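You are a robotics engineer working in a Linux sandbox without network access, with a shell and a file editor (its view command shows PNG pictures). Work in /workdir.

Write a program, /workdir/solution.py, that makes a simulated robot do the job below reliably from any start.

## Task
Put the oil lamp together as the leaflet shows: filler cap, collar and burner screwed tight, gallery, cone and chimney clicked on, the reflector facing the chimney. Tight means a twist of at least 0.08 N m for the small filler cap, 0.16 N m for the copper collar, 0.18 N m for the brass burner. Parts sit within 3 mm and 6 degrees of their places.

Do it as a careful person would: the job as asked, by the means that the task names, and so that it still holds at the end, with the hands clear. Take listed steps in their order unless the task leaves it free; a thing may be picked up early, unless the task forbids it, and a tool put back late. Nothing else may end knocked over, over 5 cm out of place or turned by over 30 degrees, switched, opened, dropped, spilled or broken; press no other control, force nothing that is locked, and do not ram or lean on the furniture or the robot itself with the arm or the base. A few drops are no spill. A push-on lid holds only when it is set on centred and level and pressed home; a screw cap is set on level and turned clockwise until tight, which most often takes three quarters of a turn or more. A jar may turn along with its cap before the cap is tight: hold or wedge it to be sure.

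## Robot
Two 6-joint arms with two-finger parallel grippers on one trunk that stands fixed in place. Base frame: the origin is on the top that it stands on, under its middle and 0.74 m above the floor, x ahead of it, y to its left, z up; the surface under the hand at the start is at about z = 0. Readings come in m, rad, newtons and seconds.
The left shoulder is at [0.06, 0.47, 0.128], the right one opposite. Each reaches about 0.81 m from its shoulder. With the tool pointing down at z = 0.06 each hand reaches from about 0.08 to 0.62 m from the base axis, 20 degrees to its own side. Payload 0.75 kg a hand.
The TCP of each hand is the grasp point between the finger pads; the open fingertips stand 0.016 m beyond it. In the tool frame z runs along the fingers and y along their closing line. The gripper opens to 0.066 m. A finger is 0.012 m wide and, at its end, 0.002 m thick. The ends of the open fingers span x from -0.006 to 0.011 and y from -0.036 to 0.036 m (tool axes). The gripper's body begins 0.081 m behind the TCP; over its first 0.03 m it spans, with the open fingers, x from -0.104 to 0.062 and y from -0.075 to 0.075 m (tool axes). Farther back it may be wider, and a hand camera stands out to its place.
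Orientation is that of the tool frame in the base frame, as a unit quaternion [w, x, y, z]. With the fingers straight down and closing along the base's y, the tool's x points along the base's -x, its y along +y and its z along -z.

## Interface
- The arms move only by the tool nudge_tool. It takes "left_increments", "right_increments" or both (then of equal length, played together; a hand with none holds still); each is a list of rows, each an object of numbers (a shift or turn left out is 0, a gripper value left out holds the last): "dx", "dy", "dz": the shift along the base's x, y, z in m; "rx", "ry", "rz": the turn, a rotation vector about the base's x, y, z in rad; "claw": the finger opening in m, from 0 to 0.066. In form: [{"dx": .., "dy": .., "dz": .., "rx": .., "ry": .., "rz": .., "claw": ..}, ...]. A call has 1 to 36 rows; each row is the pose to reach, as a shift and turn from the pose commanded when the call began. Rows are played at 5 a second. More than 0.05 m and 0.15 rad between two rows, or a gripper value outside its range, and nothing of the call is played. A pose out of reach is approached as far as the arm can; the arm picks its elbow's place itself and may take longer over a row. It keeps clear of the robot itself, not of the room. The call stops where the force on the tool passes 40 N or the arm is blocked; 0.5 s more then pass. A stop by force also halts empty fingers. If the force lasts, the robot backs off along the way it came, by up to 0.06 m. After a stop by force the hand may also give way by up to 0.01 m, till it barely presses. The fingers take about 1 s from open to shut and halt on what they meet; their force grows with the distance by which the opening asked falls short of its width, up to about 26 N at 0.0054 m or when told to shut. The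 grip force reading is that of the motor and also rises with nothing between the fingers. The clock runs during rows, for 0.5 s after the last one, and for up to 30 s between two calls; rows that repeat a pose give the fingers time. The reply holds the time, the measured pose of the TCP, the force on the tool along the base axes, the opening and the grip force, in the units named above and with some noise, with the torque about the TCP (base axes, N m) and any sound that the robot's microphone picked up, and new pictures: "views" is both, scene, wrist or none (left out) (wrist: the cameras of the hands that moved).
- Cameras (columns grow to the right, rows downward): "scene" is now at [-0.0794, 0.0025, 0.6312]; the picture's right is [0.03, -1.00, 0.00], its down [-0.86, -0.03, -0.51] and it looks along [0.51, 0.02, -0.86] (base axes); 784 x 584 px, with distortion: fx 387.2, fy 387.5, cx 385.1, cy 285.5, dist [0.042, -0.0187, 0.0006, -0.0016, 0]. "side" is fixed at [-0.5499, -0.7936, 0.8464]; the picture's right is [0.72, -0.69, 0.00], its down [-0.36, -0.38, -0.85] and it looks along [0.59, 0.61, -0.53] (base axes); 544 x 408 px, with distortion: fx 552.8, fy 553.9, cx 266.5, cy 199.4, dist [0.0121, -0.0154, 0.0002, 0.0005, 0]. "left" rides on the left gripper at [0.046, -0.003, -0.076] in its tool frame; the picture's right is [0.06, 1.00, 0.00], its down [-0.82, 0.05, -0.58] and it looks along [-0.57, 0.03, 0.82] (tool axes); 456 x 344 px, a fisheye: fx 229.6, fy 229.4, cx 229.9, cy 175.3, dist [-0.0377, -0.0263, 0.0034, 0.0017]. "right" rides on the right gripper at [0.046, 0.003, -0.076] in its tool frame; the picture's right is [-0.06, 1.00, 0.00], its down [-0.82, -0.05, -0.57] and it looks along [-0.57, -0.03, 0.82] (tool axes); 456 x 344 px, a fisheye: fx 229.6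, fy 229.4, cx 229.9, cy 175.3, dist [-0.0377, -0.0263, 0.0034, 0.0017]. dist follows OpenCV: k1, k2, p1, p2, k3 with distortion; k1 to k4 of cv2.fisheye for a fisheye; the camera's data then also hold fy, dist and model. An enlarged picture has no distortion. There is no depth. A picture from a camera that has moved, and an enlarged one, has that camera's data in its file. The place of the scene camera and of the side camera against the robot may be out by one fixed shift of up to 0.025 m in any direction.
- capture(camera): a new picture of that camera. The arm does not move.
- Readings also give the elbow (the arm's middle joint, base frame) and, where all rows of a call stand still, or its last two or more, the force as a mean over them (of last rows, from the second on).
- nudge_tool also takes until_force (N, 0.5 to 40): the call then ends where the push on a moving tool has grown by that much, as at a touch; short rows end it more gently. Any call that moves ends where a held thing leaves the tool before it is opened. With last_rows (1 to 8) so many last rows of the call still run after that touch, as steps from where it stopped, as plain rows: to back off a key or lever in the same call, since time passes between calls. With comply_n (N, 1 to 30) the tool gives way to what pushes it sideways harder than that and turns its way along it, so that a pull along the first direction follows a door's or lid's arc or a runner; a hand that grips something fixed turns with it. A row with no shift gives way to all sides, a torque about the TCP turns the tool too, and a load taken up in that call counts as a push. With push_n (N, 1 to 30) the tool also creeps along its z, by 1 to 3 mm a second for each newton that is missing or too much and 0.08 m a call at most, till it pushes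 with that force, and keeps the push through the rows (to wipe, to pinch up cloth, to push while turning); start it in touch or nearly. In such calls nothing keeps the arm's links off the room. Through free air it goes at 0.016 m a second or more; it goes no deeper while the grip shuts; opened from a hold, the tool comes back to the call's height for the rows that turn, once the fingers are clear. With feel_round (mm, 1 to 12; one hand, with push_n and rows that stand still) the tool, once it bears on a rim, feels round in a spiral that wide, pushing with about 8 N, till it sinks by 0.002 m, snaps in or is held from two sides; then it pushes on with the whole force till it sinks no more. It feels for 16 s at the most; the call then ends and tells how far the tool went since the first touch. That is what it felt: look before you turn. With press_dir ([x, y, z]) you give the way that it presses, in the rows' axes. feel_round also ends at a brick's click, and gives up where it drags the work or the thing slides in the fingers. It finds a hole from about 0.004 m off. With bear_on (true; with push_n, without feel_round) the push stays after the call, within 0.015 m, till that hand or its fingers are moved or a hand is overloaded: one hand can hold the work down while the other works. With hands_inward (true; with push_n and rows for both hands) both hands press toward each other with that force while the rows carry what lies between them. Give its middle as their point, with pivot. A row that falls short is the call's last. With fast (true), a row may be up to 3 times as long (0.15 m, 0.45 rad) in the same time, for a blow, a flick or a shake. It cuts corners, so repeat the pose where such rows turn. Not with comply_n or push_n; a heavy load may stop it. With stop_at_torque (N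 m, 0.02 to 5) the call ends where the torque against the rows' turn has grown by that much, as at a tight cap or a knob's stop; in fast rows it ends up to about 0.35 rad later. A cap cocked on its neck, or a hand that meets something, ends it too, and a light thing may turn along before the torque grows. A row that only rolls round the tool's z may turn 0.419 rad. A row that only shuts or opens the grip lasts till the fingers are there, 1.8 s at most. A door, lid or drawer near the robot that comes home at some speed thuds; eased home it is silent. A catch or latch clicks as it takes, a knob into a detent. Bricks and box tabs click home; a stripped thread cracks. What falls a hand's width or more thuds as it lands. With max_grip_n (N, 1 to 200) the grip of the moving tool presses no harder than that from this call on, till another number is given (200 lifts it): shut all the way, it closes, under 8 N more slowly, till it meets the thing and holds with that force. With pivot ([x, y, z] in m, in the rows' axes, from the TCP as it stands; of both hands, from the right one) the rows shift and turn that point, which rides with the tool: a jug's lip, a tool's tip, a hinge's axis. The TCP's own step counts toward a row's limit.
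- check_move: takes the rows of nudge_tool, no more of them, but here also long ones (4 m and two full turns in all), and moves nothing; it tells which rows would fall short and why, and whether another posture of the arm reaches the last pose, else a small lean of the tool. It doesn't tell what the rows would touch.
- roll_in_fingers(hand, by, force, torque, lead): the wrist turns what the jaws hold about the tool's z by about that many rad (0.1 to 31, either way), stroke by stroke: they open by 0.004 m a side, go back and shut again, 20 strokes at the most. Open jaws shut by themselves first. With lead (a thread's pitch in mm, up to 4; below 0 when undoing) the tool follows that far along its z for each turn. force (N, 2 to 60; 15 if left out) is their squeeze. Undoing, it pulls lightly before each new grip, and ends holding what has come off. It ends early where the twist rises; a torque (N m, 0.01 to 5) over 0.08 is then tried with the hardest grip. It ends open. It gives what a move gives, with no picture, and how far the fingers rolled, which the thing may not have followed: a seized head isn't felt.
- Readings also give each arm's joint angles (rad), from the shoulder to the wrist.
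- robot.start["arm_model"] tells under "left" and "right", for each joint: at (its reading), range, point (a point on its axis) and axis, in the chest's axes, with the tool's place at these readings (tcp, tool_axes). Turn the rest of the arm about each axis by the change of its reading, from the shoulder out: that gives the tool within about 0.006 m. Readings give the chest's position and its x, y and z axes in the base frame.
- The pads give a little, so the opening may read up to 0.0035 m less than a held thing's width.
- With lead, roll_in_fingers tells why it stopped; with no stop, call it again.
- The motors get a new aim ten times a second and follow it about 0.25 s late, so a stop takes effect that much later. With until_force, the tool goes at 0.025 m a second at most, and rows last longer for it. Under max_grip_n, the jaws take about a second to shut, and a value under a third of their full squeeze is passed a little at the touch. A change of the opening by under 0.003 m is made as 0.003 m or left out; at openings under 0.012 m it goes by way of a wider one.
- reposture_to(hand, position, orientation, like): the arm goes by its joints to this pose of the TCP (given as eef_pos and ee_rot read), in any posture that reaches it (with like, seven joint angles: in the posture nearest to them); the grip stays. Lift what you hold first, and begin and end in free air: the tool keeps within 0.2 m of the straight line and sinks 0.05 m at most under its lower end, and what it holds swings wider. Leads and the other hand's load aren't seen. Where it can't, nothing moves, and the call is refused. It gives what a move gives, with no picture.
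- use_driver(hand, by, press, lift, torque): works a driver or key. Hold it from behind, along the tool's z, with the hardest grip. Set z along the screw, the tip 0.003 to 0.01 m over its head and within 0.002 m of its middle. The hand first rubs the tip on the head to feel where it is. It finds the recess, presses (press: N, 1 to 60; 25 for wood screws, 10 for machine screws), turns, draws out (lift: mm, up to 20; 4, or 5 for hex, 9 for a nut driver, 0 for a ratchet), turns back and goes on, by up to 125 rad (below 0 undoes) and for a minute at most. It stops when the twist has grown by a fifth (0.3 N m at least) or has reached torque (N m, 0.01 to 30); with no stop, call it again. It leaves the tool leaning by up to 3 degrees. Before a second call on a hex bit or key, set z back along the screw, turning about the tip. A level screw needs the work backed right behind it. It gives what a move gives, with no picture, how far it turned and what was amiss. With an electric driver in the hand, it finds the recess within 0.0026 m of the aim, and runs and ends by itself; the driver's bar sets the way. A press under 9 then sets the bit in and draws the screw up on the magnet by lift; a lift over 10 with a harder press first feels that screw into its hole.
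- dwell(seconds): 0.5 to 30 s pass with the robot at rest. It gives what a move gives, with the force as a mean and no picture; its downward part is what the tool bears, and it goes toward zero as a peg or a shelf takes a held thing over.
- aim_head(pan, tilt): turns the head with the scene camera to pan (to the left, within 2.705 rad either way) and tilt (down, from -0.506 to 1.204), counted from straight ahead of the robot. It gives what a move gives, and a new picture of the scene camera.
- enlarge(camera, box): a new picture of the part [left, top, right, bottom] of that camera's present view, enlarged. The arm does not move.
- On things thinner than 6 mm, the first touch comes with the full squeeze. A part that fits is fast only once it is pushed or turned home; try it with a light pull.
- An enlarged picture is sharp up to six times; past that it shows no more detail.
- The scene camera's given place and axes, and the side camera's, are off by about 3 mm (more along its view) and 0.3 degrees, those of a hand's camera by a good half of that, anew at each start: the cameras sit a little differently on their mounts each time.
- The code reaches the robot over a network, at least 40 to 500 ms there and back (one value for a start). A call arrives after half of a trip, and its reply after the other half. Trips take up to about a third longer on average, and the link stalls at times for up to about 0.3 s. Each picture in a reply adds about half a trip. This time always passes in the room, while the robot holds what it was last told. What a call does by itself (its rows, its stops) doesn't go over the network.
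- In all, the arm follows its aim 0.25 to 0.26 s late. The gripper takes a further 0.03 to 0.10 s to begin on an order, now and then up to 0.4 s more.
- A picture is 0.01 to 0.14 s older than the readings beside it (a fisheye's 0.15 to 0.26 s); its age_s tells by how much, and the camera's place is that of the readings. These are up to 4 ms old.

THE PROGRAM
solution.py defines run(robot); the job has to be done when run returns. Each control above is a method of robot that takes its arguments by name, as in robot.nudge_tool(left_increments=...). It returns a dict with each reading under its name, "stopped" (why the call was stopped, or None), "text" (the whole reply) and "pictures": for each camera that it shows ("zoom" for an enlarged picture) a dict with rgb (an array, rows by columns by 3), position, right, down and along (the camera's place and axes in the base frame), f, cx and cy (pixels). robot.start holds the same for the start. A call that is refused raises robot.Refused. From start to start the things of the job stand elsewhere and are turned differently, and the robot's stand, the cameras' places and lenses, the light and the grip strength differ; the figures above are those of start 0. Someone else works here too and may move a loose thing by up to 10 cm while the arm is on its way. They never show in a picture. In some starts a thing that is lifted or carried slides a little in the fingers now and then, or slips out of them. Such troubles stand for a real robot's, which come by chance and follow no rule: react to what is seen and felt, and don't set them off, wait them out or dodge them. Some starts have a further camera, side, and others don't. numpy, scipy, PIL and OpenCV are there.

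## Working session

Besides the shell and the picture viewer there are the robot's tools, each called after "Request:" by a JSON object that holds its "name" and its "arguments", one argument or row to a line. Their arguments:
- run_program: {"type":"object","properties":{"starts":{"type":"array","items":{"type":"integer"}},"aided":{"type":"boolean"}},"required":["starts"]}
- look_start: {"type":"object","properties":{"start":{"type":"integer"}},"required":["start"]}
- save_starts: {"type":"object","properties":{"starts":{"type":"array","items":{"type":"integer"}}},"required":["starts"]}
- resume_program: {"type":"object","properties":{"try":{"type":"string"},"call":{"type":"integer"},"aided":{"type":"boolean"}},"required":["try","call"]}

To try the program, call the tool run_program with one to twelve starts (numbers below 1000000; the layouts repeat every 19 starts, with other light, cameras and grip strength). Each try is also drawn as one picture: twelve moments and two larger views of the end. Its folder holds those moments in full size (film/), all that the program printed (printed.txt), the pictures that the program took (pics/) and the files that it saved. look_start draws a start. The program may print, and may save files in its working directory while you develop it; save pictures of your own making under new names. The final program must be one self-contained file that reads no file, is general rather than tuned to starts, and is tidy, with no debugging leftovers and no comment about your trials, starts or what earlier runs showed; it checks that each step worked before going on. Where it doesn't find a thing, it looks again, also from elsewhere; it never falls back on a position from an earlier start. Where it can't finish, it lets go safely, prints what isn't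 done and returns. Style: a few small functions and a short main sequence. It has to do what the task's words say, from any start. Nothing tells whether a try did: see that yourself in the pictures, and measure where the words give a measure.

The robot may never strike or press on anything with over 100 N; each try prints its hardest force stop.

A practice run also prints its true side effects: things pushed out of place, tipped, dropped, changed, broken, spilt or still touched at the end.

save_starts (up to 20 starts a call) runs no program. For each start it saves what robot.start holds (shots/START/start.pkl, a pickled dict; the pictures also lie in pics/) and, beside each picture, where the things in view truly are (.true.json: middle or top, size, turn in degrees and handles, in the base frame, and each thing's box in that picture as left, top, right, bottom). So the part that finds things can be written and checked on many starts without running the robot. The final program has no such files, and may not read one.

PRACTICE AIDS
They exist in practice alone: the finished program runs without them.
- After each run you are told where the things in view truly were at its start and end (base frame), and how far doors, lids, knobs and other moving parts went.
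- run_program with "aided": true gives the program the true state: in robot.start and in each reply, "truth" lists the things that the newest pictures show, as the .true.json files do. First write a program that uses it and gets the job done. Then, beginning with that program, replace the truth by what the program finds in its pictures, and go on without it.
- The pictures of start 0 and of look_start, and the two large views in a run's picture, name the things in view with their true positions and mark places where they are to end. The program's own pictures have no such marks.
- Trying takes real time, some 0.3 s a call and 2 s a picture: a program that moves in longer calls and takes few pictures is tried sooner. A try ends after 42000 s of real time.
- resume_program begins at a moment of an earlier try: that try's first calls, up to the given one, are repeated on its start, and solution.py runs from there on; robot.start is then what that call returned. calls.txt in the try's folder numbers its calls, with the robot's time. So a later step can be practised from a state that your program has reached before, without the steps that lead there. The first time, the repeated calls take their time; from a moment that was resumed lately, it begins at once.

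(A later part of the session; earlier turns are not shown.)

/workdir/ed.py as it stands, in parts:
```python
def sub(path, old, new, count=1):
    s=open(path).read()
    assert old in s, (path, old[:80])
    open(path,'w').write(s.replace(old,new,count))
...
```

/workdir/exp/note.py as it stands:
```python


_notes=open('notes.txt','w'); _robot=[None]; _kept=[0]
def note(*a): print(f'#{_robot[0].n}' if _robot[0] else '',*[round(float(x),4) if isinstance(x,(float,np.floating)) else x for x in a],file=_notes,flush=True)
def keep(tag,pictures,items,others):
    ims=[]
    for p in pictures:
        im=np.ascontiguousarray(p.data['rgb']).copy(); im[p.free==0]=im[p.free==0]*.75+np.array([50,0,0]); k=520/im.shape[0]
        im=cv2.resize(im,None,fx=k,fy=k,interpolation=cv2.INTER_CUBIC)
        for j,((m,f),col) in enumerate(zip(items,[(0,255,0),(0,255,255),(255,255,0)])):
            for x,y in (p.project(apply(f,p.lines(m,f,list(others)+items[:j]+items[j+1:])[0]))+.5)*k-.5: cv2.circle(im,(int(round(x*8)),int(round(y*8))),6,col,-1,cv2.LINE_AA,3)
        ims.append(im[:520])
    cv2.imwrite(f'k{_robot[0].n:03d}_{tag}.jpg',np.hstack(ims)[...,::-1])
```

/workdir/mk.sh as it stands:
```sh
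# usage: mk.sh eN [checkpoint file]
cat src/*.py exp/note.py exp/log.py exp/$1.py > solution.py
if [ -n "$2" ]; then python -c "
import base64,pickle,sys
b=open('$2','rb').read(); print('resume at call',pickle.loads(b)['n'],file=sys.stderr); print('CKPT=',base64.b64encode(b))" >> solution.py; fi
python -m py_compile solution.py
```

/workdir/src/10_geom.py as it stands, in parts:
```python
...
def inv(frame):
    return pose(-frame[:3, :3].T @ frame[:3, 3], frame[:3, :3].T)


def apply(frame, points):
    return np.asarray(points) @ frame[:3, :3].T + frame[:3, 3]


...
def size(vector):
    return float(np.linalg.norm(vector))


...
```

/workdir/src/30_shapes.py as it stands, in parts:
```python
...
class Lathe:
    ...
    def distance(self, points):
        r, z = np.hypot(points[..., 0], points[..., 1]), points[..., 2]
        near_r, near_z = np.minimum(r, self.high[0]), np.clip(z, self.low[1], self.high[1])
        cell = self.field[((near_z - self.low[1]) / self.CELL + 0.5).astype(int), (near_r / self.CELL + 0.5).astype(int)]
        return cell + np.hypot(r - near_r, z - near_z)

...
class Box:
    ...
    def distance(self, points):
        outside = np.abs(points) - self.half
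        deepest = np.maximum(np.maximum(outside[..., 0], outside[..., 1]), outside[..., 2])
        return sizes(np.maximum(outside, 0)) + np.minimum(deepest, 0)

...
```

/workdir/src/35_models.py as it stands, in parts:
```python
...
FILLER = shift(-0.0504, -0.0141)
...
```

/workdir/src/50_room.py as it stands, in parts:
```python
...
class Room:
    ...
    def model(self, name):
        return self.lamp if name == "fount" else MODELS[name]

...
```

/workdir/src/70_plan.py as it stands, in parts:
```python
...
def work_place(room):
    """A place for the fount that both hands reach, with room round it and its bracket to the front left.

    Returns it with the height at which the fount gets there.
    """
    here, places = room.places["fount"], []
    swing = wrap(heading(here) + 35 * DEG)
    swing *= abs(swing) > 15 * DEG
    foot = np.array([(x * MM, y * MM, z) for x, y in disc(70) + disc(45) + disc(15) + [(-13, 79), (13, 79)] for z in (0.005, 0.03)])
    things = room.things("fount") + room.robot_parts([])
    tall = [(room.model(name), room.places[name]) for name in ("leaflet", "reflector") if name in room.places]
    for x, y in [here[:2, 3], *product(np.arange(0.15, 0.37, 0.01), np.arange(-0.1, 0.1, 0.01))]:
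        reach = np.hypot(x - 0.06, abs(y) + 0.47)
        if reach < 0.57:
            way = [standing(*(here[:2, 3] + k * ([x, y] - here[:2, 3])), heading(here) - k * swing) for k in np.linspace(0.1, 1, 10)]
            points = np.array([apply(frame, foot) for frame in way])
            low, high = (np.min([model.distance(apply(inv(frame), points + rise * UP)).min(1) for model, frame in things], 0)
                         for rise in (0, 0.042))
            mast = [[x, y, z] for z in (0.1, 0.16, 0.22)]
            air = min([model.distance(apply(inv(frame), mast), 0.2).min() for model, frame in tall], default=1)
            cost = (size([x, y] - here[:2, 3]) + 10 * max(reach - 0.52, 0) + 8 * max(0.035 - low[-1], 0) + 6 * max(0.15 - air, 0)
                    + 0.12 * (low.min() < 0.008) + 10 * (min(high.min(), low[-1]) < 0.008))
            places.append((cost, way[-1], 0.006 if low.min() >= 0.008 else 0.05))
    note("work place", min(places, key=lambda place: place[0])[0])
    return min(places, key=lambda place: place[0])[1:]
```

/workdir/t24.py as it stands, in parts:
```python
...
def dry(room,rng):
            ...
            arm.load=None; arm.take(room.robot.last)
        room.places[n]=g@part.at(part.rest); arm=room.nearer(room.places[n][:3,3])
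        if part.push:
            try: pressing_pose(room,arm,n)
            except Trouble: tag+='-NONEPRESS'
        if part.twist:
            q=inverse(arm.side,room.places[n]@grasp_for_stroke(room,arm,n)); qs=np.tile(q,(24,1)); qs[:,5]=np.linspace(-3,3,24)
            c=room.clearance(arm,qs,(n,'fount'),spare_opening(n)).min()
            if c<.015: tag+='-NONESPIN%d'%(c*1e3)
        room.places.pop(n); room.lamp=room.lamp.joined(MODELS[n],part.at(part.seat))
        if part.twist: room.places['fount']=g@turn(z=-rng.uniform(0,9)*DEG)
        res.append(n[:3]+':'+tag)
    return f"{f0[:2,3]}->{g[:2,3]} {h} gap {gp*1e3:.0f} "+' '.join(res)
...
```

```bash
cd /workdir && cat ed.py && grep -n '!!' runs/050_start32/notes.txt | head -20; grep -n 'twisted' runs/050_start32/notes.txt | head -8; cp src/70_plan.py /tmp/70_old.py; cat > e1.py <<'E'
from ed import *
sub('src/70_plan.py','''            mast = [[x, y, z] for z in (0.1, 0.16, 0.22)]
            air = min([model.distance(apply(inv(frame), mast), 0.2).min() for model, frame in tall], default=1)
            cost = (size([x, y] - here[:2, 3]) + 10 * max(reach - 0.52, 0) + 8 * max(0.035 - low[-1], 0) + 6 * max(0.15 - air, 0)
                    + 0.12 * (low.min() < 0.008) + 10 * (min(high.min(), low[-1]) < 0.008))
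''','''            axis, over_cap = [[x, y, z] for z in (0.1, 0.16, 0.22)], apply(way[-1] @ FILLER, [[0, 0, 0.16]])
            air, cap_air = (min([model.distance(apply(inv(frame), points), 0.2).min() for model, frame in bodies], default=1)
                            for points, bodies in ((axis, tall), (over_cap, things)))
            cost = (size([x, y] - here[:2, 3]) + 10 * max(reach - 0.52, 0) + 8 * max(0.035 - low[-1], 0) + 6 * max(0.15 - air, 0)
                    + 12 * max(0.125 - cap_air, 0) + 0.12 * (low.min() < 0.008) + 10 * (min(high.min(), low[-1]) < 0.008))
''')
E
python e1.py; nproc; (python t24.py 0 10 > /tmp/a.txt &  python t24.py 10 19 > /tmp/b.txt; wait); cat /tmp/a.txt /tmp/b.txt
```

```text
def sub(path, old, new, count=1):
    s=open(path).read()
    assert old in s, (path, old[:80])
    open(path,'w').write(s.replace(old,new,count))
def between(path, start, end, new):
    s=open(path).read(); a=s.index(start); b=s.index(end,a) if end else len(s)
    open(path,'w').write(s[:a]+new+s[b:])
113:#167 !! {'stopped': 'stopped in row 13 (right hand): the torque grew by the amount asked; the commanded pose is now the measured
122:#180 !! {'stopped': 'stopped in row 20 (right hand): the torque grew by the amount asked; the commanded pose is now the measured
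196:#287 !! {'stopped': 'stopped in row 11 (right hand): the torque grew by the amount asked; the commanded pose is now the measured
205:#300 !! {'stopped': 'stopped in row 11 (right hand): the torque grew by the amount asked; the commanded pose is now the measured
354:#490 !! {'stopped': 'stopped in row 22 (right hand): the torque grew by the amount asked; the commanded pose is now the measured
364:#504 !! {'stopped': 'stopped in row 8 (right hand): the torque grew by the amount asked; the commanded pose is now the measured 
417:#564 !! {'heard': 'snap'}
463:#617 !! {'heard': 'snap'}
519:#696 !! {'heard': 'snap'}
92:#122 twisted p [110.42 -21.42  76.18] F [0.8 2.2 7. ] M [-0.16  0.06 -0.02] op 0.0239 q6 2.925
99:#137 twisted p [110.23 -21.63  75.51] F [-0.3  1.7  0.8] M [-0.1   0.02  0.  ] op 0.0235 q6 2.923
106:#153 twisted p [109.81 -21.33  73.69] F [1.2 2.5 1. ] M [0.05 0.05 0.06] op 0.0235 q6 2.920
114:#167 twisted p [110.03 -21.87  73.84] F [-0.5 -1.7  3.8] M [ 0.1  -0.04 -0.1 ] op 0.0239 q6 -1.347
123:#180 twisted p [108.62 -22.66  72.14] F [-0.2 -2.2  2.8] M [ 0.11 -0.02 -0.02] op 0.0231 q6 -2.402
174:#242 twisted p [159.25 -38.33  79.  ] F [1.5 2.8 0.8] M [-0.04 -0.09  0.05] op 0.0374 q6 2.920
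182:#258 twisted p [160.42 -40.15  75.83] F [-0.1  1.2 -0.8] M [-0.03 -0.18  0.05] op 0.0376 q6 2.915
189:#273 twisted p [160.11 -40.66  74.13] F [ 0.3 -0.9  2.6] M [-0.08 -0.02  0.03] op 0.0389 q6 2.927
2
0 [ 0.25 -0.08]->[ 0.26 -0.01] 0.006 gap 40 cap:l0 col:l0 wic:l25 bur:l0 gal:r0 con:l0 chi:r65 ref:l42
1 [0.16 0.09]->[0.2  0.03] 0.006 gap 16 cap:l0 col:l0 wic:l35 bur:l0 gal:l0 con:r0 chi:r80 ref:l42
2 [0.22 0.08]->[0.2  0.03] 0.006 gap 40 cap:r0 col:l0 wic:l35 bur:r0 gal:r0 con:r0 chi:r65 ref:l42
3 [ 0.23 -0.03]->[ 0.21 -0.03] 0.006 gap 40 cap:l0 col:l0 wic:l25 bur:r0 gal:r0 con:r0 chi:r110(4) ref:l42
4 [0.32 0.02]->[ 0.28 -0.  ] 0.006 gap 33 cap:l12 col:l0 wic:l25 bur:r0 gal:r0 con:l0 chi:r65 ref:l42
5 [0.23 0.05]->[0.23 0.02] 0.006 gap 41 cap:l0 col:l0 wic:l25 bur:r0 gal:r0 con:l0 chi:r65 ref:l42
6 [0.23 0.06]->[0.23 0.02] 0.006 gap 40 cap:r12 col:l0 wic:l25 bur:r0 gal:r0 con:r0 chi:r65 ref:l42
7 [ 0.36 -0.  ]->[ 0.31 -0.  ] 0.006 gap 39 cap:l0 col:l0 wic:l25 bur:r0 gal:l0 con:r0 chi:r65 ref:l42
8 [ 0.29 -0.07]->[ 0.2  -0.03] 0.006 gap 38 cap:l0 col:l0 wic:l25 bur:r0 gal:r12 con:r0 chi:r95 ref:l42
9 [0.33 0.1 ]->[ 0.33 -0.  ] 0.006 gap 33 cap:l0 col:l0 wic:l25 bur:r0 gal:l0 con:r0 chi:r80 ref:l47R
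10 [0.24 0.  ]->[0.24 0.  ] 0.006 gap 41 cap:l0 col:l0 wic:l25 bur:r0 gal:r0 con:r0 chi:r65 ref:l42
11 [ 0.26 -0.04]->[ 0.26 -0.01] 0.006 gap 40 cap:r0 col:l0 wic:l25 bur:r0 gal:r12 con:l0 chi:r65 ref:l42
12 [0.37 0.02]->[ 0.33 -0.  ] 0.006 gap 40 cap:r24(5) col:l0 wic:l25 bur:r0 gal:r0 con:r0 chi:r95 ref:l42
13 [ 0.14 -0.04]->[0.2  0.03] 0.006 gap 20 cap:l0 col:l0 wic:l35 bur:r0(2) gal:r0 con:r0 chi:r65 ref:l42
14 [0.34 0.02]->[ 0.3 -0. ] 0.006 gap 32 cap:l0 col:l0 wic:l25 bur:r0 gal:l0 con:r0 chi:r65 ref:l47R
15 [0.33 0.13]->[0.2  0.03] 0.006 gap 18 cap:r0 col:l0 wic:l35 bur:l0 gal:r0 con:r0 chi:r95(5) ref:l42
16 [ 0.19 -0.05]->[ 0.21 -0.02] 0.006 gap 40 cap:l0 col:l0 wic:l25 bur:l0 gal:r0 con:l0 chi:r65 ref:l42
17 [0.28 0.02]->[0.26 0.01] 0.006 gap 41 cap:l0 col:l0 wic:l25 bur:r0 gal:r0 con:r0 chi:r80 ref:l42
18 [ 0.34 -0.06]->[0.21 0.03] 0.05 gap 8 cap:l0 col:l0-NONESPIN9 wic:l35 bur:r0-NONESPIN14 gal:r0 con:r0 chi:r65 ref:l61R
```

```bash
cd /workdir && sed -i 's/12 \* max(0.125 - cap_air, 0)/12 * max(0.11 - cap_air, 0)/' src/70_plan.py && sed -i "s/if c<.015: tag+='-NONESPIN/if c<0: tag+='-NONESPIN/" t24.py && (python t24.py 0 10 > /tmp/a.txt &  python t24.py 10 19 > /tmp/b.txt; wait); cat /tmp/a.txt /tmp/b.txt | grep -E '^(1|8|9|13|15|18) '; ls runs/050_start56/ | grep -v '^k' | head -30
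```

```text
1 [0.16 0.09]->[0.18 0.04] 0.006 gap 38 cap:l0 col:l0 wic:l35 bur:l0 gal:l0 con:r0 chi:r80 ref:l42
8 [ 0.29 -0.07]->[ 0.19 -0.03] 0.006 gap 40 cap:l0 col:l0 wic:l25 bur:r0 gal:r12 con:r0 chi:r95 ref:l42
9 [0.33 0.1 ]->[0.17 0.04] 0.006 gap 23 cap:l0 col:l0 wic:l25 bur:r0 gal:l0 con:r0 chi:r80 ref:l42
13 [ 0.14 -0.04]->[0.18 0.03] 0.006 gap 38 cap:l0 col:l0 wic:l35 bur:r0 gal:r0 con:r0 chi:r65 ref:l42
15 [0.33 0.13]->[0.18 0.04] 0.006 gap 39 cap:r0 col:l0 wic:l35 bur:l0 gal:r0 con:r0 chi:r95(5) ref:l42
18 [ 0.34 -0.06]->[0.21 0.03] 0.05 gap 8 cap:l0 col:l0 wic:l35 bur:r0 gal:r0 con:r0 chi:r65 ref:l61R
calls.txt
ck_burner.pkl
ck_calib.pkl
ck_cap.pkl
ck_chimney.pkl
ck_collar.pkl
ck_cone.pkl
ck_fount.pkl
ck_gallery.pkl
ck_reflector.pkl
ck_wick.pkl
film
film.png
log_00.pkl
log_01.pkl
log_02.pkl
log_03.pkl
log_04.pkl
notes.txt
pics
printed.txt
solution.py
```

```bash
cd /workdir && sh mk.sh e20 && cp solution.py hist/051.py && cat tb.sh ins.sh && df -h . | tail -1
```

```text
# usage: tb.sh run start [before] [max]
grep -v " settle " runs/$1_start$2/notes.txt | grep -m ${4:-1} -B ${3:-8} TROUBLE | cut -c1-170
# usage: ins.sh run start part   (compact insertion history)
sed -n "/PICK $3/,/CKPT $3/p" runs/$1_start$2/notes.txt | awk '/ part /{s=$0; sub(/.*on lamp/,"",s); last=$1" m"$3" "s; if(f){print "      ->",last; f=0}} / lower /{if(!f && $3<105){print "before",last}; l=$0; if($3<105) f=1} /FEEL/{print $1,"FEEL"} /TROUBLE|snap|press slant/{print substr($0,1,100)}' | tr -s ' '
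/dev/vda        252G  6.4G   75G   8% /
```

Request:
{"name": "run_program", "arguments": {
  "starts": [114,115,116,118,119,120,122,123,127,129]
}}

```text
start 114: the program ran to its end; ended at 1868 s after 865 calls; force stops 0; side effects: none; picture: runs/051_start114/film.png
truly, at the start (base frame, m): lamp fount middle [0.255, -0.079, 0.033], turned -109.0 degrees; lamp wick middle [0.178, 0.341, 0.056], turned -66.0 degrees; tin reflector middle [0.202, 0.271, 0.097], turned -66.0 degrees; small filler cap middle [0.172, 0.076, 0.01], turned -15.0 degrees; copper collar middle [0.238, 0.122, 0.013], turned -175.0 degrees; brass burner middle [0.142, 0.148, 0.017], turned 111.0 degrees; pronged gallery middle [0.073, -0.173, 0.007], turned -81.0 degrees; flame cone middle [0.352, 0.13, 0.016], turned 43.0 degrees; glass chimney middle [0.31, -0.274, 0.031], turned 11.0 degrees; leaflet middle [0.519, -0.015, 0.133], turned -85.0 degrees; wick holder middle [0.197, 0.299, 0.023], turned -66.0 degrees
truly, at the end (base frame, m): lamp fount middle [0.247, -0.004, 0.033], turned -31.0 degrees; lamp wick middle [0.245, -0.009, 0.064], turned -29.0 degrees; tin reflector middle [0.278, 0.048, 0.106], turned -31.0 degrees; small filler cap middle [0.194, 0.006, 0.062], turned -46.0 degrees; copper collar middle [0.244, -0.008, 0.068], turned 176.0 degrees; brass burner middle [0.245, -0.002, 0.085], turned 82.0 degrees; pronged gallery middle [0.244, -0.008, 0.099], turned -106.0 degrees; flame cone middle [0.244, -0.008, 0.111], turned 51.0 degrees; glass chimney middle [0.244, -0.008, 0.17], turned -17.0 degrees; wick holder middle [0.197, 0.299, 0.023], turned -65.0 degrees; leaflet middle [0.43, -0.781, 0.133], turned 0.0 degrees
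The lamp is put together.

start 115: the program ran to its end; ended at 1726 s after 761 calls; force stops 0; side effects: none; picture: runs/051_start115/film.png
truly, at the start (base frame, m): lamp fount middle [0.161, 0.088, 0.033], turned -124.0 degrees; lamp wick middle [0.299, 0.33, 0.056], turned -80.0 degrees; tin reflector middle [0.305, 0.256, 0.097], turned -80.0 degrees; small filler cap middle [0.184, 0.238, 0.01], turned 98.0 degrees; copper collar middle [0.231, 0.407, 0.013], turned 95.0 degrees; brass burner middle [0.301, 0.112, 0.017], turned -95.0 degrees; pronged gallery middle [0.312, 0.014, 0.007], turned -3.0 degrees; flame cone middle [0.121, -0.197, 0.016], turned -158.0 degrees; glass chimney middle [0.259, -0.123, 0.034], turned -170.0 degrees; wick holder middle [0.307, 0.285, 0.023], turned -80.0 degrees; leaflet middle [0.43, -0.731, 0.133], turned 0.0 degrees; leaflet middle [0.492, 0.126, 0.133], turned -94.0 degrees
truly, at the end (base frame, m): lamp fount middle [0.181, 0.05, 0.033], turned -45.0 degrees; lamp wick middle [0.177, 0.046, 0.063], turned 73.0 degrees; tin reflector middle [0.223, 0.092, 0.106], turned -45.0 degrees; small filler cap middle [0.132, 0.072, 0.062], turned 74.0 degrees; copper collar middle [0.177, 0.047, 0.068], turned 21.0 degrees; brass burner middle [0.18, 0.041, 0.085], turned -67.0 degrees; pronged gallery middle [0.177, 0.047, 0.099], turned -27.0 degrees; flame cone middle [0.177, 0.047, 0.111], turned -176.0 degrees; glass chimney middle [0.177, 0.047, 0.17], turned -23.0 degrees; leaflet middle [0.43, -0.731, 0.133], turned 0.0 degrees; wick holder middle [0.307, 0.284, 0.023], turned -80.0 degrees
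The lamp is put together.

start 116: the program ran to its end; ended at 2032 s after 903 calls; force stops 0; side effects: none; picture: runs/051_start116/film.png
truly, at the start (base frame, m): lamp fount middle [0.216, 0.084, 0.033], turned -7.0 degrees; lamp wick middle [0.301, 0.363, 0.056], turned -82.0 degrees; tin reflector middle [0.304, 0.289, 0.097], turned -82.0 degrees; small filler cap middle [0.347, -0.028, 0.01], turned -5.0 degrees; copper collar middle [0.121, 0.225, 0.013], turned 107.0 degrees; brass burner middle [0.242, -0.245, 0.017], turned -119.0 degrees; pronged gallery middle [0.183, -0.128, 0.007], turned 7.0 degrees; flame cone middle [0.303, -0.134, 0.016], turned 168.0 degrees; glass chimney middle [0.413, -0.336, 0.031], turned -56.0 degrees; wick holder middle [0.307, 0.317, 0.023], turned -82.0 degrees; leaflet middle [0.535, 0.038, 0.133], turned -78.0 degrees
truly, at the end (base frame, m): lamp fount middle [0.185, 0.035, 0.033], turned -39.0 degrees; lamp wick middle [0.182, 0.031, 0.064], turned 53.0 degrees; tin reflector middle [0.225, 0.084, 0.107], turned -41.0 degrees; small filler cap middle [0.135, 0.053, 0.062], turned -3.0 degrees; copper collar middle [0.183, 0.032, 0.068], turned 172.0 degrees; brass burner middle [0.179, 0.027, 0.085], turned -127.0 degrees; pronged gallery middle [0.183, 0.032, 0.099], turned 2.0 degrees; flame cone middle [0.183, 0.032, 0.111], turned -167.0 degrees; glass chimney middle [0.183, 0.032, 0.17], turned -48.0 degrees; wick holder middle [0.307, 0.317, 0.023], turned -82.0 degrees; leaflet middle [0.48, -0.781, 0.133], turned 0.0 degrees
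collar: the collar is not where it was
The lamp is put together.

start 118: the program ran to its end; ended at 1813 s after 793 calls; force stops 0; side effects: none; picture: runs/051_start118/film.png
truly, at the start (base frame, m): lamp fount middle [0.321, 0.023, 0.033], turned -66.0 degrees; lamp wick middle [0.266, 0.298, 0.056], turned -121.0 degrees; tin reflector middle [0.222, 0.239, 0.097], turned -121.0 degrees; small filler cap middle [0.13, 0.195, 0.01], turned 35.0 degrees; copper collar middle [0.369, 0.164, 0.013], turned 131.0 degrees; brass burner middle [0.101, -0.249, 0.017], turned 29.0 degrees; pronged gallery middle [0.213, -0.356, 0.007], turned -21.0 degrees; flame cone middle [0.176, -0.055, 0.016], turned 71.0 degrees; glass chimney middle [0.334, -0.226, 0.034], turned 167.0 degrees; wick holder middle [0.242, 0.258, 0.023], turned -121.0 degrees; leaflet middle [0.589, -0.005, 0.133], turned -86.0 degrees
truly, at the end (base frame, m): lamp fount middle [0.277, 0.006, 0.033], turned -43.0 degrees; lamp wick middle [0.273, 0.003, 0.063], turned -70.0 degrees; tin reflector middle [0.318, 0.05, 0.106], turned -43.0 degrees; small filler cap middle [0.228, 0.027, 0.062], turned 76.0 degrees; copper collar middle [0.273, 0.003, 0.068], turned 108.0 degrees; brass burner middle [0.279, 0.003, 0.085], turned -1.0 degrees; pronged gallery middle [0.273, 0.003, 0.099], turned 17.0 degrees; flame cone middle [0.273, 0.003, 0.111], turned 145.0 degrees; glass chimney middle [0.273, 0.003, 0.17], turned -168.0 degrees; wick holder middle [0.244, 0.258, 0.023], turned -122.0 degrees; leaflet middle [0.48, -0.831, 0.133], turned 0.0 degrees
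The lamp is put together.

start 119: the program ran to its end; ended at 1801 s after 834 calls; force stops 0; side effects: none; picture: runs/051_start119/film.png
truly, at the start (base frame, m): lamp fount middle [0.234, 0.051, 0.033], turned -109.0 degrees; lamp wick middle [0.201, 0.326, 0.056], turned -52.0 degrees; tin reflector middle [0.241, 0.264, 0.097], turned -52.0 degrees; small filler cap middle [0.075, 0.264, 0.01], turned 104.0 degrees; copper collar middle [0.388, 0.277, 0.013], turned 73.0 degrees; brass burner middle [0.156, -0.124, 0.017], turned -111.0 degrees; pronged gallery middle [0.427, -0.299, 0.007], turned 64.0 degrees; flame cone middle [0.382, 0.074, 0.016], turned 132.0 degrees; glass chimney middle [0.259, -0.222, 0.031], turned -162.0 degrees; wick holder middle [0.23, 0.289, 0.023], turned -52.0 degrees; leaflet middle [0.551, 0.107, 0.133], turned -91.0 degrees
truly, at the end (base frame, m): lamp fount middle [0.231, 0.026, 0.033], turned -60.0 degrees; lamp wick middle [0.228, 0.024, 0.064], turned -145.0 degrees; tin reflector middle [0.284, 0.055, 0.106], turned -60.0 degrees; small filler cap middle [0.191, 0.06, 0.062], turned 127.0 degrees; copper collar middle [0.228, 0.023, 0.068], turned 52.0 degrees; brass burner middle [0.224, 0.018, 0.086], turned -125.0 degrees; pronged gallery middle [0.228, 0.023, 0.099], turned 168.0 degrees; flame cone middle [0.228, 0.023, 0.111], turned 108.0 degrees; glass chimney middle [0.228, 0.023, 0.17], turned -14.0 degrees; wick holder middle [0.23, 0.289, 0.023], turned -52.0 degrees; leaflet middle [0.48, -0.781, 0.133], turned 0.0 degrees
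The lamp is put together.

start 120: the program ran to its end; ended at 1689 s after 703 calls; force stops 0; side effects: none; picture: runs/051_start120/film.png
truly, at the start (base frame, m): lamp fount middle [0.233, 0.065, 0.033], turned 15.0 degrees; lamp wick middle [0.346, 0.35, 0.056], turned -96.0 degrees; tin reflector middle [0.332, 0.277, 0.097], turned -96.0 degrees; small filler cap middle [0.084, 0.061, 0.01], turned -68.0 degrees; copper collar middle [0.08, 0.236, 0.013], turned 4.0 degrees; brass burner middle [0.12, -0.168, 0.017], turned -132.0 degrees; pronged gallery middle [0.223, -0.139, 0.007], turned -116.0 degrees; flame cone middle [0.312, -0.082, 0.016], turned 87.0 degrees; glass chimney middle [0.33, -0.318, 0.034], turned -85.0 degrees; leaflet middle [0.514, -0.014, 0.133], turned -82.0 degrees; wick holder middle [0.341, 0.304, 0.023], turned -96.0 degrees
truly, at the end (base frame, m): lamp fount middle [0.228, 0.029, 0.033], turned -40.0 degrees; lamp wick middle [0.225, 0.026, 0.064], turned -165.0 degrees; tin reflector middle [0.331, 0.277, 0.097], turned -96.0 degrees; small filler cap middle [0.178, 0.046, 0.062], turned 155.0 degrees; copper collar middle [0.225, 0.025, 0.068], turned 34.0 degrees; brass burner middle [0.22, 0.022, 0.085], turned -144.0 degrees; pronged gallery middle [0.225, 0.025, 0.099], turned -85.0 degrees; flame cone middle [0.228, 0.029, 0.115], turned 65.0 degrees; glass chimney middle [0.33, -0.318, 0.034], turned -85.0 degrees; wick holder middle [0.341, 0.304, 0.023], turned -96.0 degrees; leaflet middle [0.48, -0.781, 0.133], turned 0.0 degrees
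cone: the cone does not click
cone: the cone is not where it was
cone: the cone is not where it was
cone: the cone is not where it was
Stopped: the step with the cone failed 4 times. Not done: cone, chimney, reflector.

start 122: the program ran to its end; ended at 1780 s after 744 calls; force stops 0; side effects: none; picture: runs/051_start122/film.png
truly, at the start (base frame, m): lamp fount middle [0.296, -0.066, 0.033], turned -74.0 degrees; lamp wick middle [0.289, 0.193, 0.056], turned -84.0 degrees; tin reflector middle [0.29, 0.118, 0.097], turned -84.0 degrees; small filler cap middle [0.183, 0.336, 0.01], turned 61.0 degrees; copper collar middle [0.299, 0.283, 0.013], turned 80.0 degrees; brass burner middle [0.047, -0.118, 0.017], turned 143.0 degrees; pronged gallery middle [0.177, -0.369, 0.007], turned 45.0 degrees; flame cone middle [0.122, -0.157, 0.016], turned 11.0 degrees; glass chimney middle [0.352, -0.343, 0.034], turned -78.0 degrees; wick holder middle [0.294, 0.146, 0.023], turned -84.0 degrees; leaflet middle [0.566, -0.103, 0.133], turned -98.0 degrees
truly, at the end (base frame, m): lamp fount middle [0.186, -0.03, 0.033], turned -36.0 degrees; lamp wick middle [0.183, -0.033, 0.064], turned -31.0 degrees; tin reflector middle [0.222, 0.02, 0.106], turned -36.0 degrees; small filler cap middle [0.134, -0.015, 0.062], turned 26.0 degrees; copper collar middle [0.183, -0.033, 0.068], turned -58.0 degrees; brass burner middle [0.18, -0.039, 0.086], turned -114.0 degrees; pronged gallery middle [0.183, -0.033, 0.099], turned 72.0 degrees; flame cone middle [0.183, -0.033, 0.111], turned -28.0 degrees; glass chimney middle [0.183, -0.033, 0.17], turned -17.0 degrees; leaflet middle [0.48, -0.831, 0.133], turned 0.0 degrees
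The lamp is put together.

start 123: the program ran to its end; ended at 1553 s after 764 calls; force stops 0; side effects: none; picture: runs/051_start123/film.png
truly, at the start (base frame, m): lamp fount middle [0.334, 0.103, 0.033], turned -48.0 degrees; lamp wick middle [0.39, 0.365, 0.056], turned -73.0 degrees; tin reflector middle [0.405, 0.292, 0.097], turned -73.0 degrees; small filler cap middle [0.112, 0.175, 0.01], turned -65.0 degrees; copper collar middle [0.079, 0.264, 0.013], turned -71.0 degrees; brass burner middle [0.391, -0.109, 0.017], turned 27.0 degrees; pronged gallery middle [0.22, -0.065, 0.007], turned 153.0 degrees; flame cone middle [0.246, -0.17, 0.016], turned -2.0 degrees; glass chimney middle [0.358, -0.26, 0.034], turned 124.0 degrees; wick holder middle [0.403, 0.32, 0.023], turned -73.0 degrees; leaflet middle [0.602, -0.006, 0.133], turned -96.0 degrees; leaflet middle [0.53, -0.731, 0.133], turned 0.0 degrees
truly, at the end (base frame, m): lamp fount middle [0.165, 0.048, 0.033], turned -56.0 degrees; lamp wick middle [0.161, 0.046, 0.064], turned -176.0 degrees; tin reflector middle [0.216, 0.081, 0.106], turned -56.0 degrees; small filler cap middle [0.122, 0.079, 0.062], turned -78.0 degrees; copper collar middle [0.161, 0.046, 0.068], turned -69.0 degrees; brass burner middle [0.165, 0.051, 0.085], turned 59.0 degrees; pronged gallery middle [0.161, 0.046, 0.099], turned 152.0 degrees; flame cone middle [0.161, 0.046, 0.111], turned 58.0 degrees; glass chimney middle [0.161, 0.046, 0.17], turned -39.0 degrees; wick holder middle [0.402, 0.32, 0.023], turned -74.0 degrees; leaflet middle [0.53, -0.731, 0.133], turned 0.0 degrees
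The lamp is put together.

start 127: the program ran to its end; ended at 1837 s after 927 calls; force stops 0; side effects: none; picture: runs/051_start127/film.png
truly, at the start (base frame, m): lamp fount middle [0.147, -0.036, 0.033], turned -83.0 degrees; lamp wick middle [0.224, 0.311, 0.056], turned -91.0 degrees; tin reflector middle [0.216, 0.237, 0.097], turned -91.0 degrees; small filler cap middle [0.17, 0.147, 0.01], turned 13.0 degrees; copper collar middle [0.345, 0.082, 0.013], turned 59.0 degrees; brass burner middle [0.294, -0.029, 0.017], turned -127.0 degrees; pronged gallery middle [0.302, -0.113, 0.007], turned 0.0 degrees; flame cone middle [0.072, -0.179, 0.016], turned 106.0 degrees; glass chimney middle [0.166, -0.271, 0.034], turned 179.0 degrees; leaflet middle [0.51, -0.072, 0.133], turned -95.0 degrees; wick holder middle [0.223, 0.265, 0.023], turned -91.0 degrees
truly, at the end (base frame, m): lamp fount middle [0.182, 0.035, 0.033], turned -42.0 degrees; lamp wick middle [0.179, 0.031, 0.064], turned 81.0 degrees; tin reflector middle [0.222, 0.08, 0.106], turned -42.0 degrees; small filler cap middle [0.132, 0.054, 0.062], turned 13.0 degrees; copper collar middle [0.179, 0.032, 0.068], turned 33.0 degrees; brass burner middle [0.176, 0.026, 0.085], turned -121.0 degrees; pronged gallery middle [0.179, 0.032, 0.099], turned 20.0 degrees; flame cone middle [0.179, 0.032, 0.111], turned 88.0 degrees; glass chimney middle [0.179, 0.032, 0.17], turned -14.0 degrees; wick holder middle [0.223, 0.265, 0.023], turned -92.0 degrees; leaflet middle [0.43, -0.831, 0.133], turned 0.0 degrees
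wick: there is no free way for the right arm
wick: there is no free way for the right arm
burner: the burner is not where it was
The lamp is put together.

start 129: the program ran to its end; ended at 1842 s after 785 calls; force stops 0; side effects: none; picture: runs/051_start129/film.png
truly, at the start (base frame, m): lamp fount middle [0.326, 0.13, 0.033], turned 69.0 degrees; lamp wick middle [0.291, 0.367, 0.056], turned -65.0 degrees; tin reflector middle [0.316, 0.297, 0.097], turned -65.0 degrees; small filler cap middle [0.367, -0.023, 0.01], turned -141.0 degrees; copper collar middle [0.006, 0.235, 0.013], turned 110.0 degrees; brass burner middle [0.28, -0.042, 0.017], turned 76.0 degrees; pronged gallery middle [0.143, -0.205, 0.007], turned -143.0 degrees; flame cone middle [0.293, -0.218, 0.016], turned -70.0 degrees; glass chimney middle [0.394, -0.181, 0.031], turned 35.0 degrees; wick holder middle [0.31, 0.325, 0.023], turned -65.0 degrees; leaflet middle [0.573, 0.029, 0.133], turned -98.0 degrees; leaflet middle [0.48, -0.731, 0.133], turned 0.0 degrees
truly, at the end (base frame, m): lamp fount middle [0.176, 0.044, 0.033], turned -49.0 degrees; lamp wick middle [0.172, 0.04, 0.064], turned -168.0 degrees; tin reflector middle [0.221, 0.083, 0.106], turned -49.0 degrees; small filler cap middle [0.129, 0.069, 0.062], turned -127.0 degrees; copper collar middle [0.173, 0.041, 0.068], turned 143.0 degrees; brass burner middle [0.174, 0.046, 0.086], turned 75.0 degrees; pronged gallery middle [0.173, 0.041, 0.099], turned -132.0 degrees; flame cone middle [0.173, 0.041, 0.111], turned -29.0 degrees; glass chimney middle [0.173, 0.041, 0.17], turned 37.0 degrees; wick holder middle [0.31, 0.324, 0.023], turned -65.0 degrees; leaflet middle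 [0.48, -0.731, 0.133], turned 0.0 degrees
collar: the left hand was stopped: stopped in row 9 (left hand): the held thing left the tool; the commanded pose is now the measured one
The lamp is put together.
```

```bash
cd /workdir && sed -n '/PICK cone/,$p' runs/051_start120/notes.txt | grep -v ' settle \|  seen ' | cut -c1-170 | head -70; ls runs/051_start120/k*.jpg | tail -30
```

```text
#595 PICK cone right 0.0
#597 locate cone 0.8796 [-1.06  0.05  0.83  0.05  0.09 -0.01]
#599 locate cone 0.9027 [ 0.11 -0.02  0.27  0.12 -0.02 -0.01]
#602 at grasp [-0.41 -1.03 -0.07] [-0.1  1.4  1.6]
#603 grip cone 0.031
#605 HOLD 0.9882 [0.16 0.02 0.15 0.29 0.11 0.  ]
#607 LOOKOUTS 104 [(np.float64(-0.37), 20)]
#608   lamp right 0.8023 [-0.15 -0.14  0.24 -0.14  0.17  0.15]
#610   lamp left 0.7352 [ 0.35 -2.06  0.3  -0.27  0.23  0.11]
#610   part 0.9313 moved [-0.03 -0.04  0.44  0.01  0.5   0.  ] on lamp [  0.01   0.33 141.86] 0.031
#612   lamp right 0.829 [ 0.55  0.18 -0.06 -0.07 -0.05 -0.12]
#613   lamp left 0.7456 [-0.23 -2.24  0.36 -0.2   0.3   0.15]
#613   part 0.8732 moved [-0.26  0.14  0.33 -0.25 -0.04 -0.  ] on lamp [  0.24   0.32 122.71] 0.321
#614    lower 111.5 [  0.03   0.1  111.5 ] [0.2 2.2 1.7]
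#619   lamp right 0.7958 [-0.15 -0.25 -0.3  -0.08  0.01 -0.19]
#620   lamp left 0.8 [ 0.32 -1.87  0.87 -0.06  0.13  0.28]
#620   part 0.9214 moved [ 0.05 -0.16  0.28  0.17  0.42 -0.  ] on lamp [ -0.39   0.73 108.09] 0.2977
#625   lamp right 0.8297 [-0.26  0.04  0.    0.04  0.09  0.03]
#626   lamp left 0.792 [ 0.66 -1.87  0.91 -0.08  0.02  0.22]
#626   part 0.9071 moved [ 0.04  0.04 -0.01 -0.03  0.06 -0.  ] on lamp [ -0.21  -0.32 104.59] 0.1904
#627    lower 93.5 [-1.07  2.61 98.23] [ 2.9  7.1 11.5]
#628   lamp right 0.8466 [-0.06 -0.36 -0.18 -0.03 -0.01 -0.04]
#629   lamp left 0.8284 [ 0.83 -1.5   1.19 -0.03  0.05  0.26]
#629   part 0.7815 moved [ 2.83  0.1  -1.45 -0.24 15.54 -0.02] on lamp [-0.3   0.17 99.77] 14.7618
#634 press slant 0.0
#636 locate cone 0.4679 [2.91 3.46 0.52 0.3  0.06 0.02]
#639 locate cone 0.4851 [-0.24  0.11  0.   -0.39 -0.18 -0.02]
#642 touch p [223.27  32.88 143.95] F [0.1 0.1 2.5] M [0.13 0.02 0.  ] op 0.0163 q6 -0.052
#643 10 p [224.55  32.68 143.  ] F [ 1.7  -2.11 14.2 ] M [ 0.22  0.   -0.03] op 0.017 q6 -0.058
#644 15 p [224.67  32.68 142.93] F [ 0.44 -1.2  14.72] M [ 0.07  0.08 -0.01] op 0.017 q6 -0.056
#645 20 p [224.68  32.66 142.81] F [ 0.14 -0.16 17.91] M [0.17 0.08 0.04] op 0.0173 q6 -0.056
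#646 24 p [224.78  32.54 142.6 ] F [ 0.36 -0.41 22.27] M [ 0.17 -0.01 -0.01] op 0.0173 q6 -0.056
#647 28 p [225.07  32.29 142.37] F [ 0.83 -3.69 30.46] M [0.22 0.07 0.01] op 0.0176 q6 -0.056
#648 31 p [225.25  32.3  142.27] F [-1.89  3.99 27.1 ] M [ 0.06  0.04 -0.01] op 0.0176 q6 -0.056
#649 33 p [225.16  32.12 142.18] F [ 3.05 -7.38 38.32] M [ 0.22 -0.06  0.  ] op 0.0176 q6 -0.056
#650 33 p [225.57  31.92 142.15] F [-0.68  3.32 29.28] M [0.35 0.16 0.03] op 0.0179 q6 -0.052
#653 TROUBLE cone the cone does not click
#663 missing []
#664 in place cone 0.4355 [ 1.88  2.5   4.55 -0.4   0.12 -0.23]
#669 in place cone 0.4597 [ 1.95  2.5   4.39 -0.38  0.   -0.06]
#669 press slant 0.0
#671 locate cone 0.3981 [ 2.5   1.98  0.58  0.08  0.06 -0.01]
#671 TROUBLE cone the cone is not where it was
#681 missing []
#682 in place cone 0.4677 [ 1.91  2.68  4.36 -0.34  0.09 -0.09]
#682 press slant 0.0
#684 locate cone 0.3371 [ 2.47 -4.03 -1.18  0.1  -0.22  0.04]
#684 TROUBLE cone the cone is not where it was
#694 missing []
#695 in place cone 0.4758 [ 1.83  2.3   4.51 -0.45 -0.15 -0.24]
#695 press slant 0.0
#697 locate cone 0.4107 [ 2.78  2.16  0.91  0.07 -0.04  0.03]
#697 TROUBLE cone the cone is not where it was
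runs/051_start120/k535_locate.jpg
runs/051_start120/k542_hold.jpg
runs/051_start120/k547_watch.jpg
runs/051_start120/k551_watch.jpg
runs/051_start120/k558_watch.jpg
runs/051_start120/k564_watch.jpg
runs/051_start120/k568_watch.jpg
runs/051_start120/k575_locate.jpg
runs/051_start120/k578_locate.jpg
runs/051_start120/k595_confirm.jpg
runs/051_start120/k597_locate.jpg
runs/051_start120/k599_locate.jpg
runs/051_start120/k605_hold.jpg
runs/051_start120/k610_watch.jpg
runs/051_start120/k613_watch.jpg
runs/051_start120/k620_watch.jpg
runs/051_start120/k626_watch.jpg
runs/051_start120/k629_watch.jpg
runs/051_start120/k636_locate.jpg
runs/051_start120/k639_locate.jpg
runs/051_start120/k664_confirm.jpg
runs/051_start120/k666_seen.jpg
runs/051_start120/k667_seen.jpg
runs/051_start120/k668_seen.jpg
runs/051_start120/k669_confirm.jpg
runs/051_start120/k671_locate.jpg
runs/051_start120/k682_confirm.jpg
runs/051_start120/k684_locate.jpg
runs/051_start120/k695_confirm.jpg
runs/051_start120/k697_locate.jpg
```

```bash
cd /workdir && R=runs/051_start120; python - <<'E'
import cv2,numpy as np
R='runs/051_start120/'
a=[cv2.imread(R+f) for f in ('k626_watch.jpg','k629_watch.jpg')]
b=np.hstack([cv2.imread(R+f) for f in ('k639_locate.jpg','k669_confirm.jpg')])
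w=max(i.shape[1] for i in a+[b])
cv2.imwrite('v/a.jpg',np.vstack([np.pad(i,((0,0),(0,w-i.shape[1]),(0,0))) for i in a+[b]]))
E
```

```text
(no output)
```

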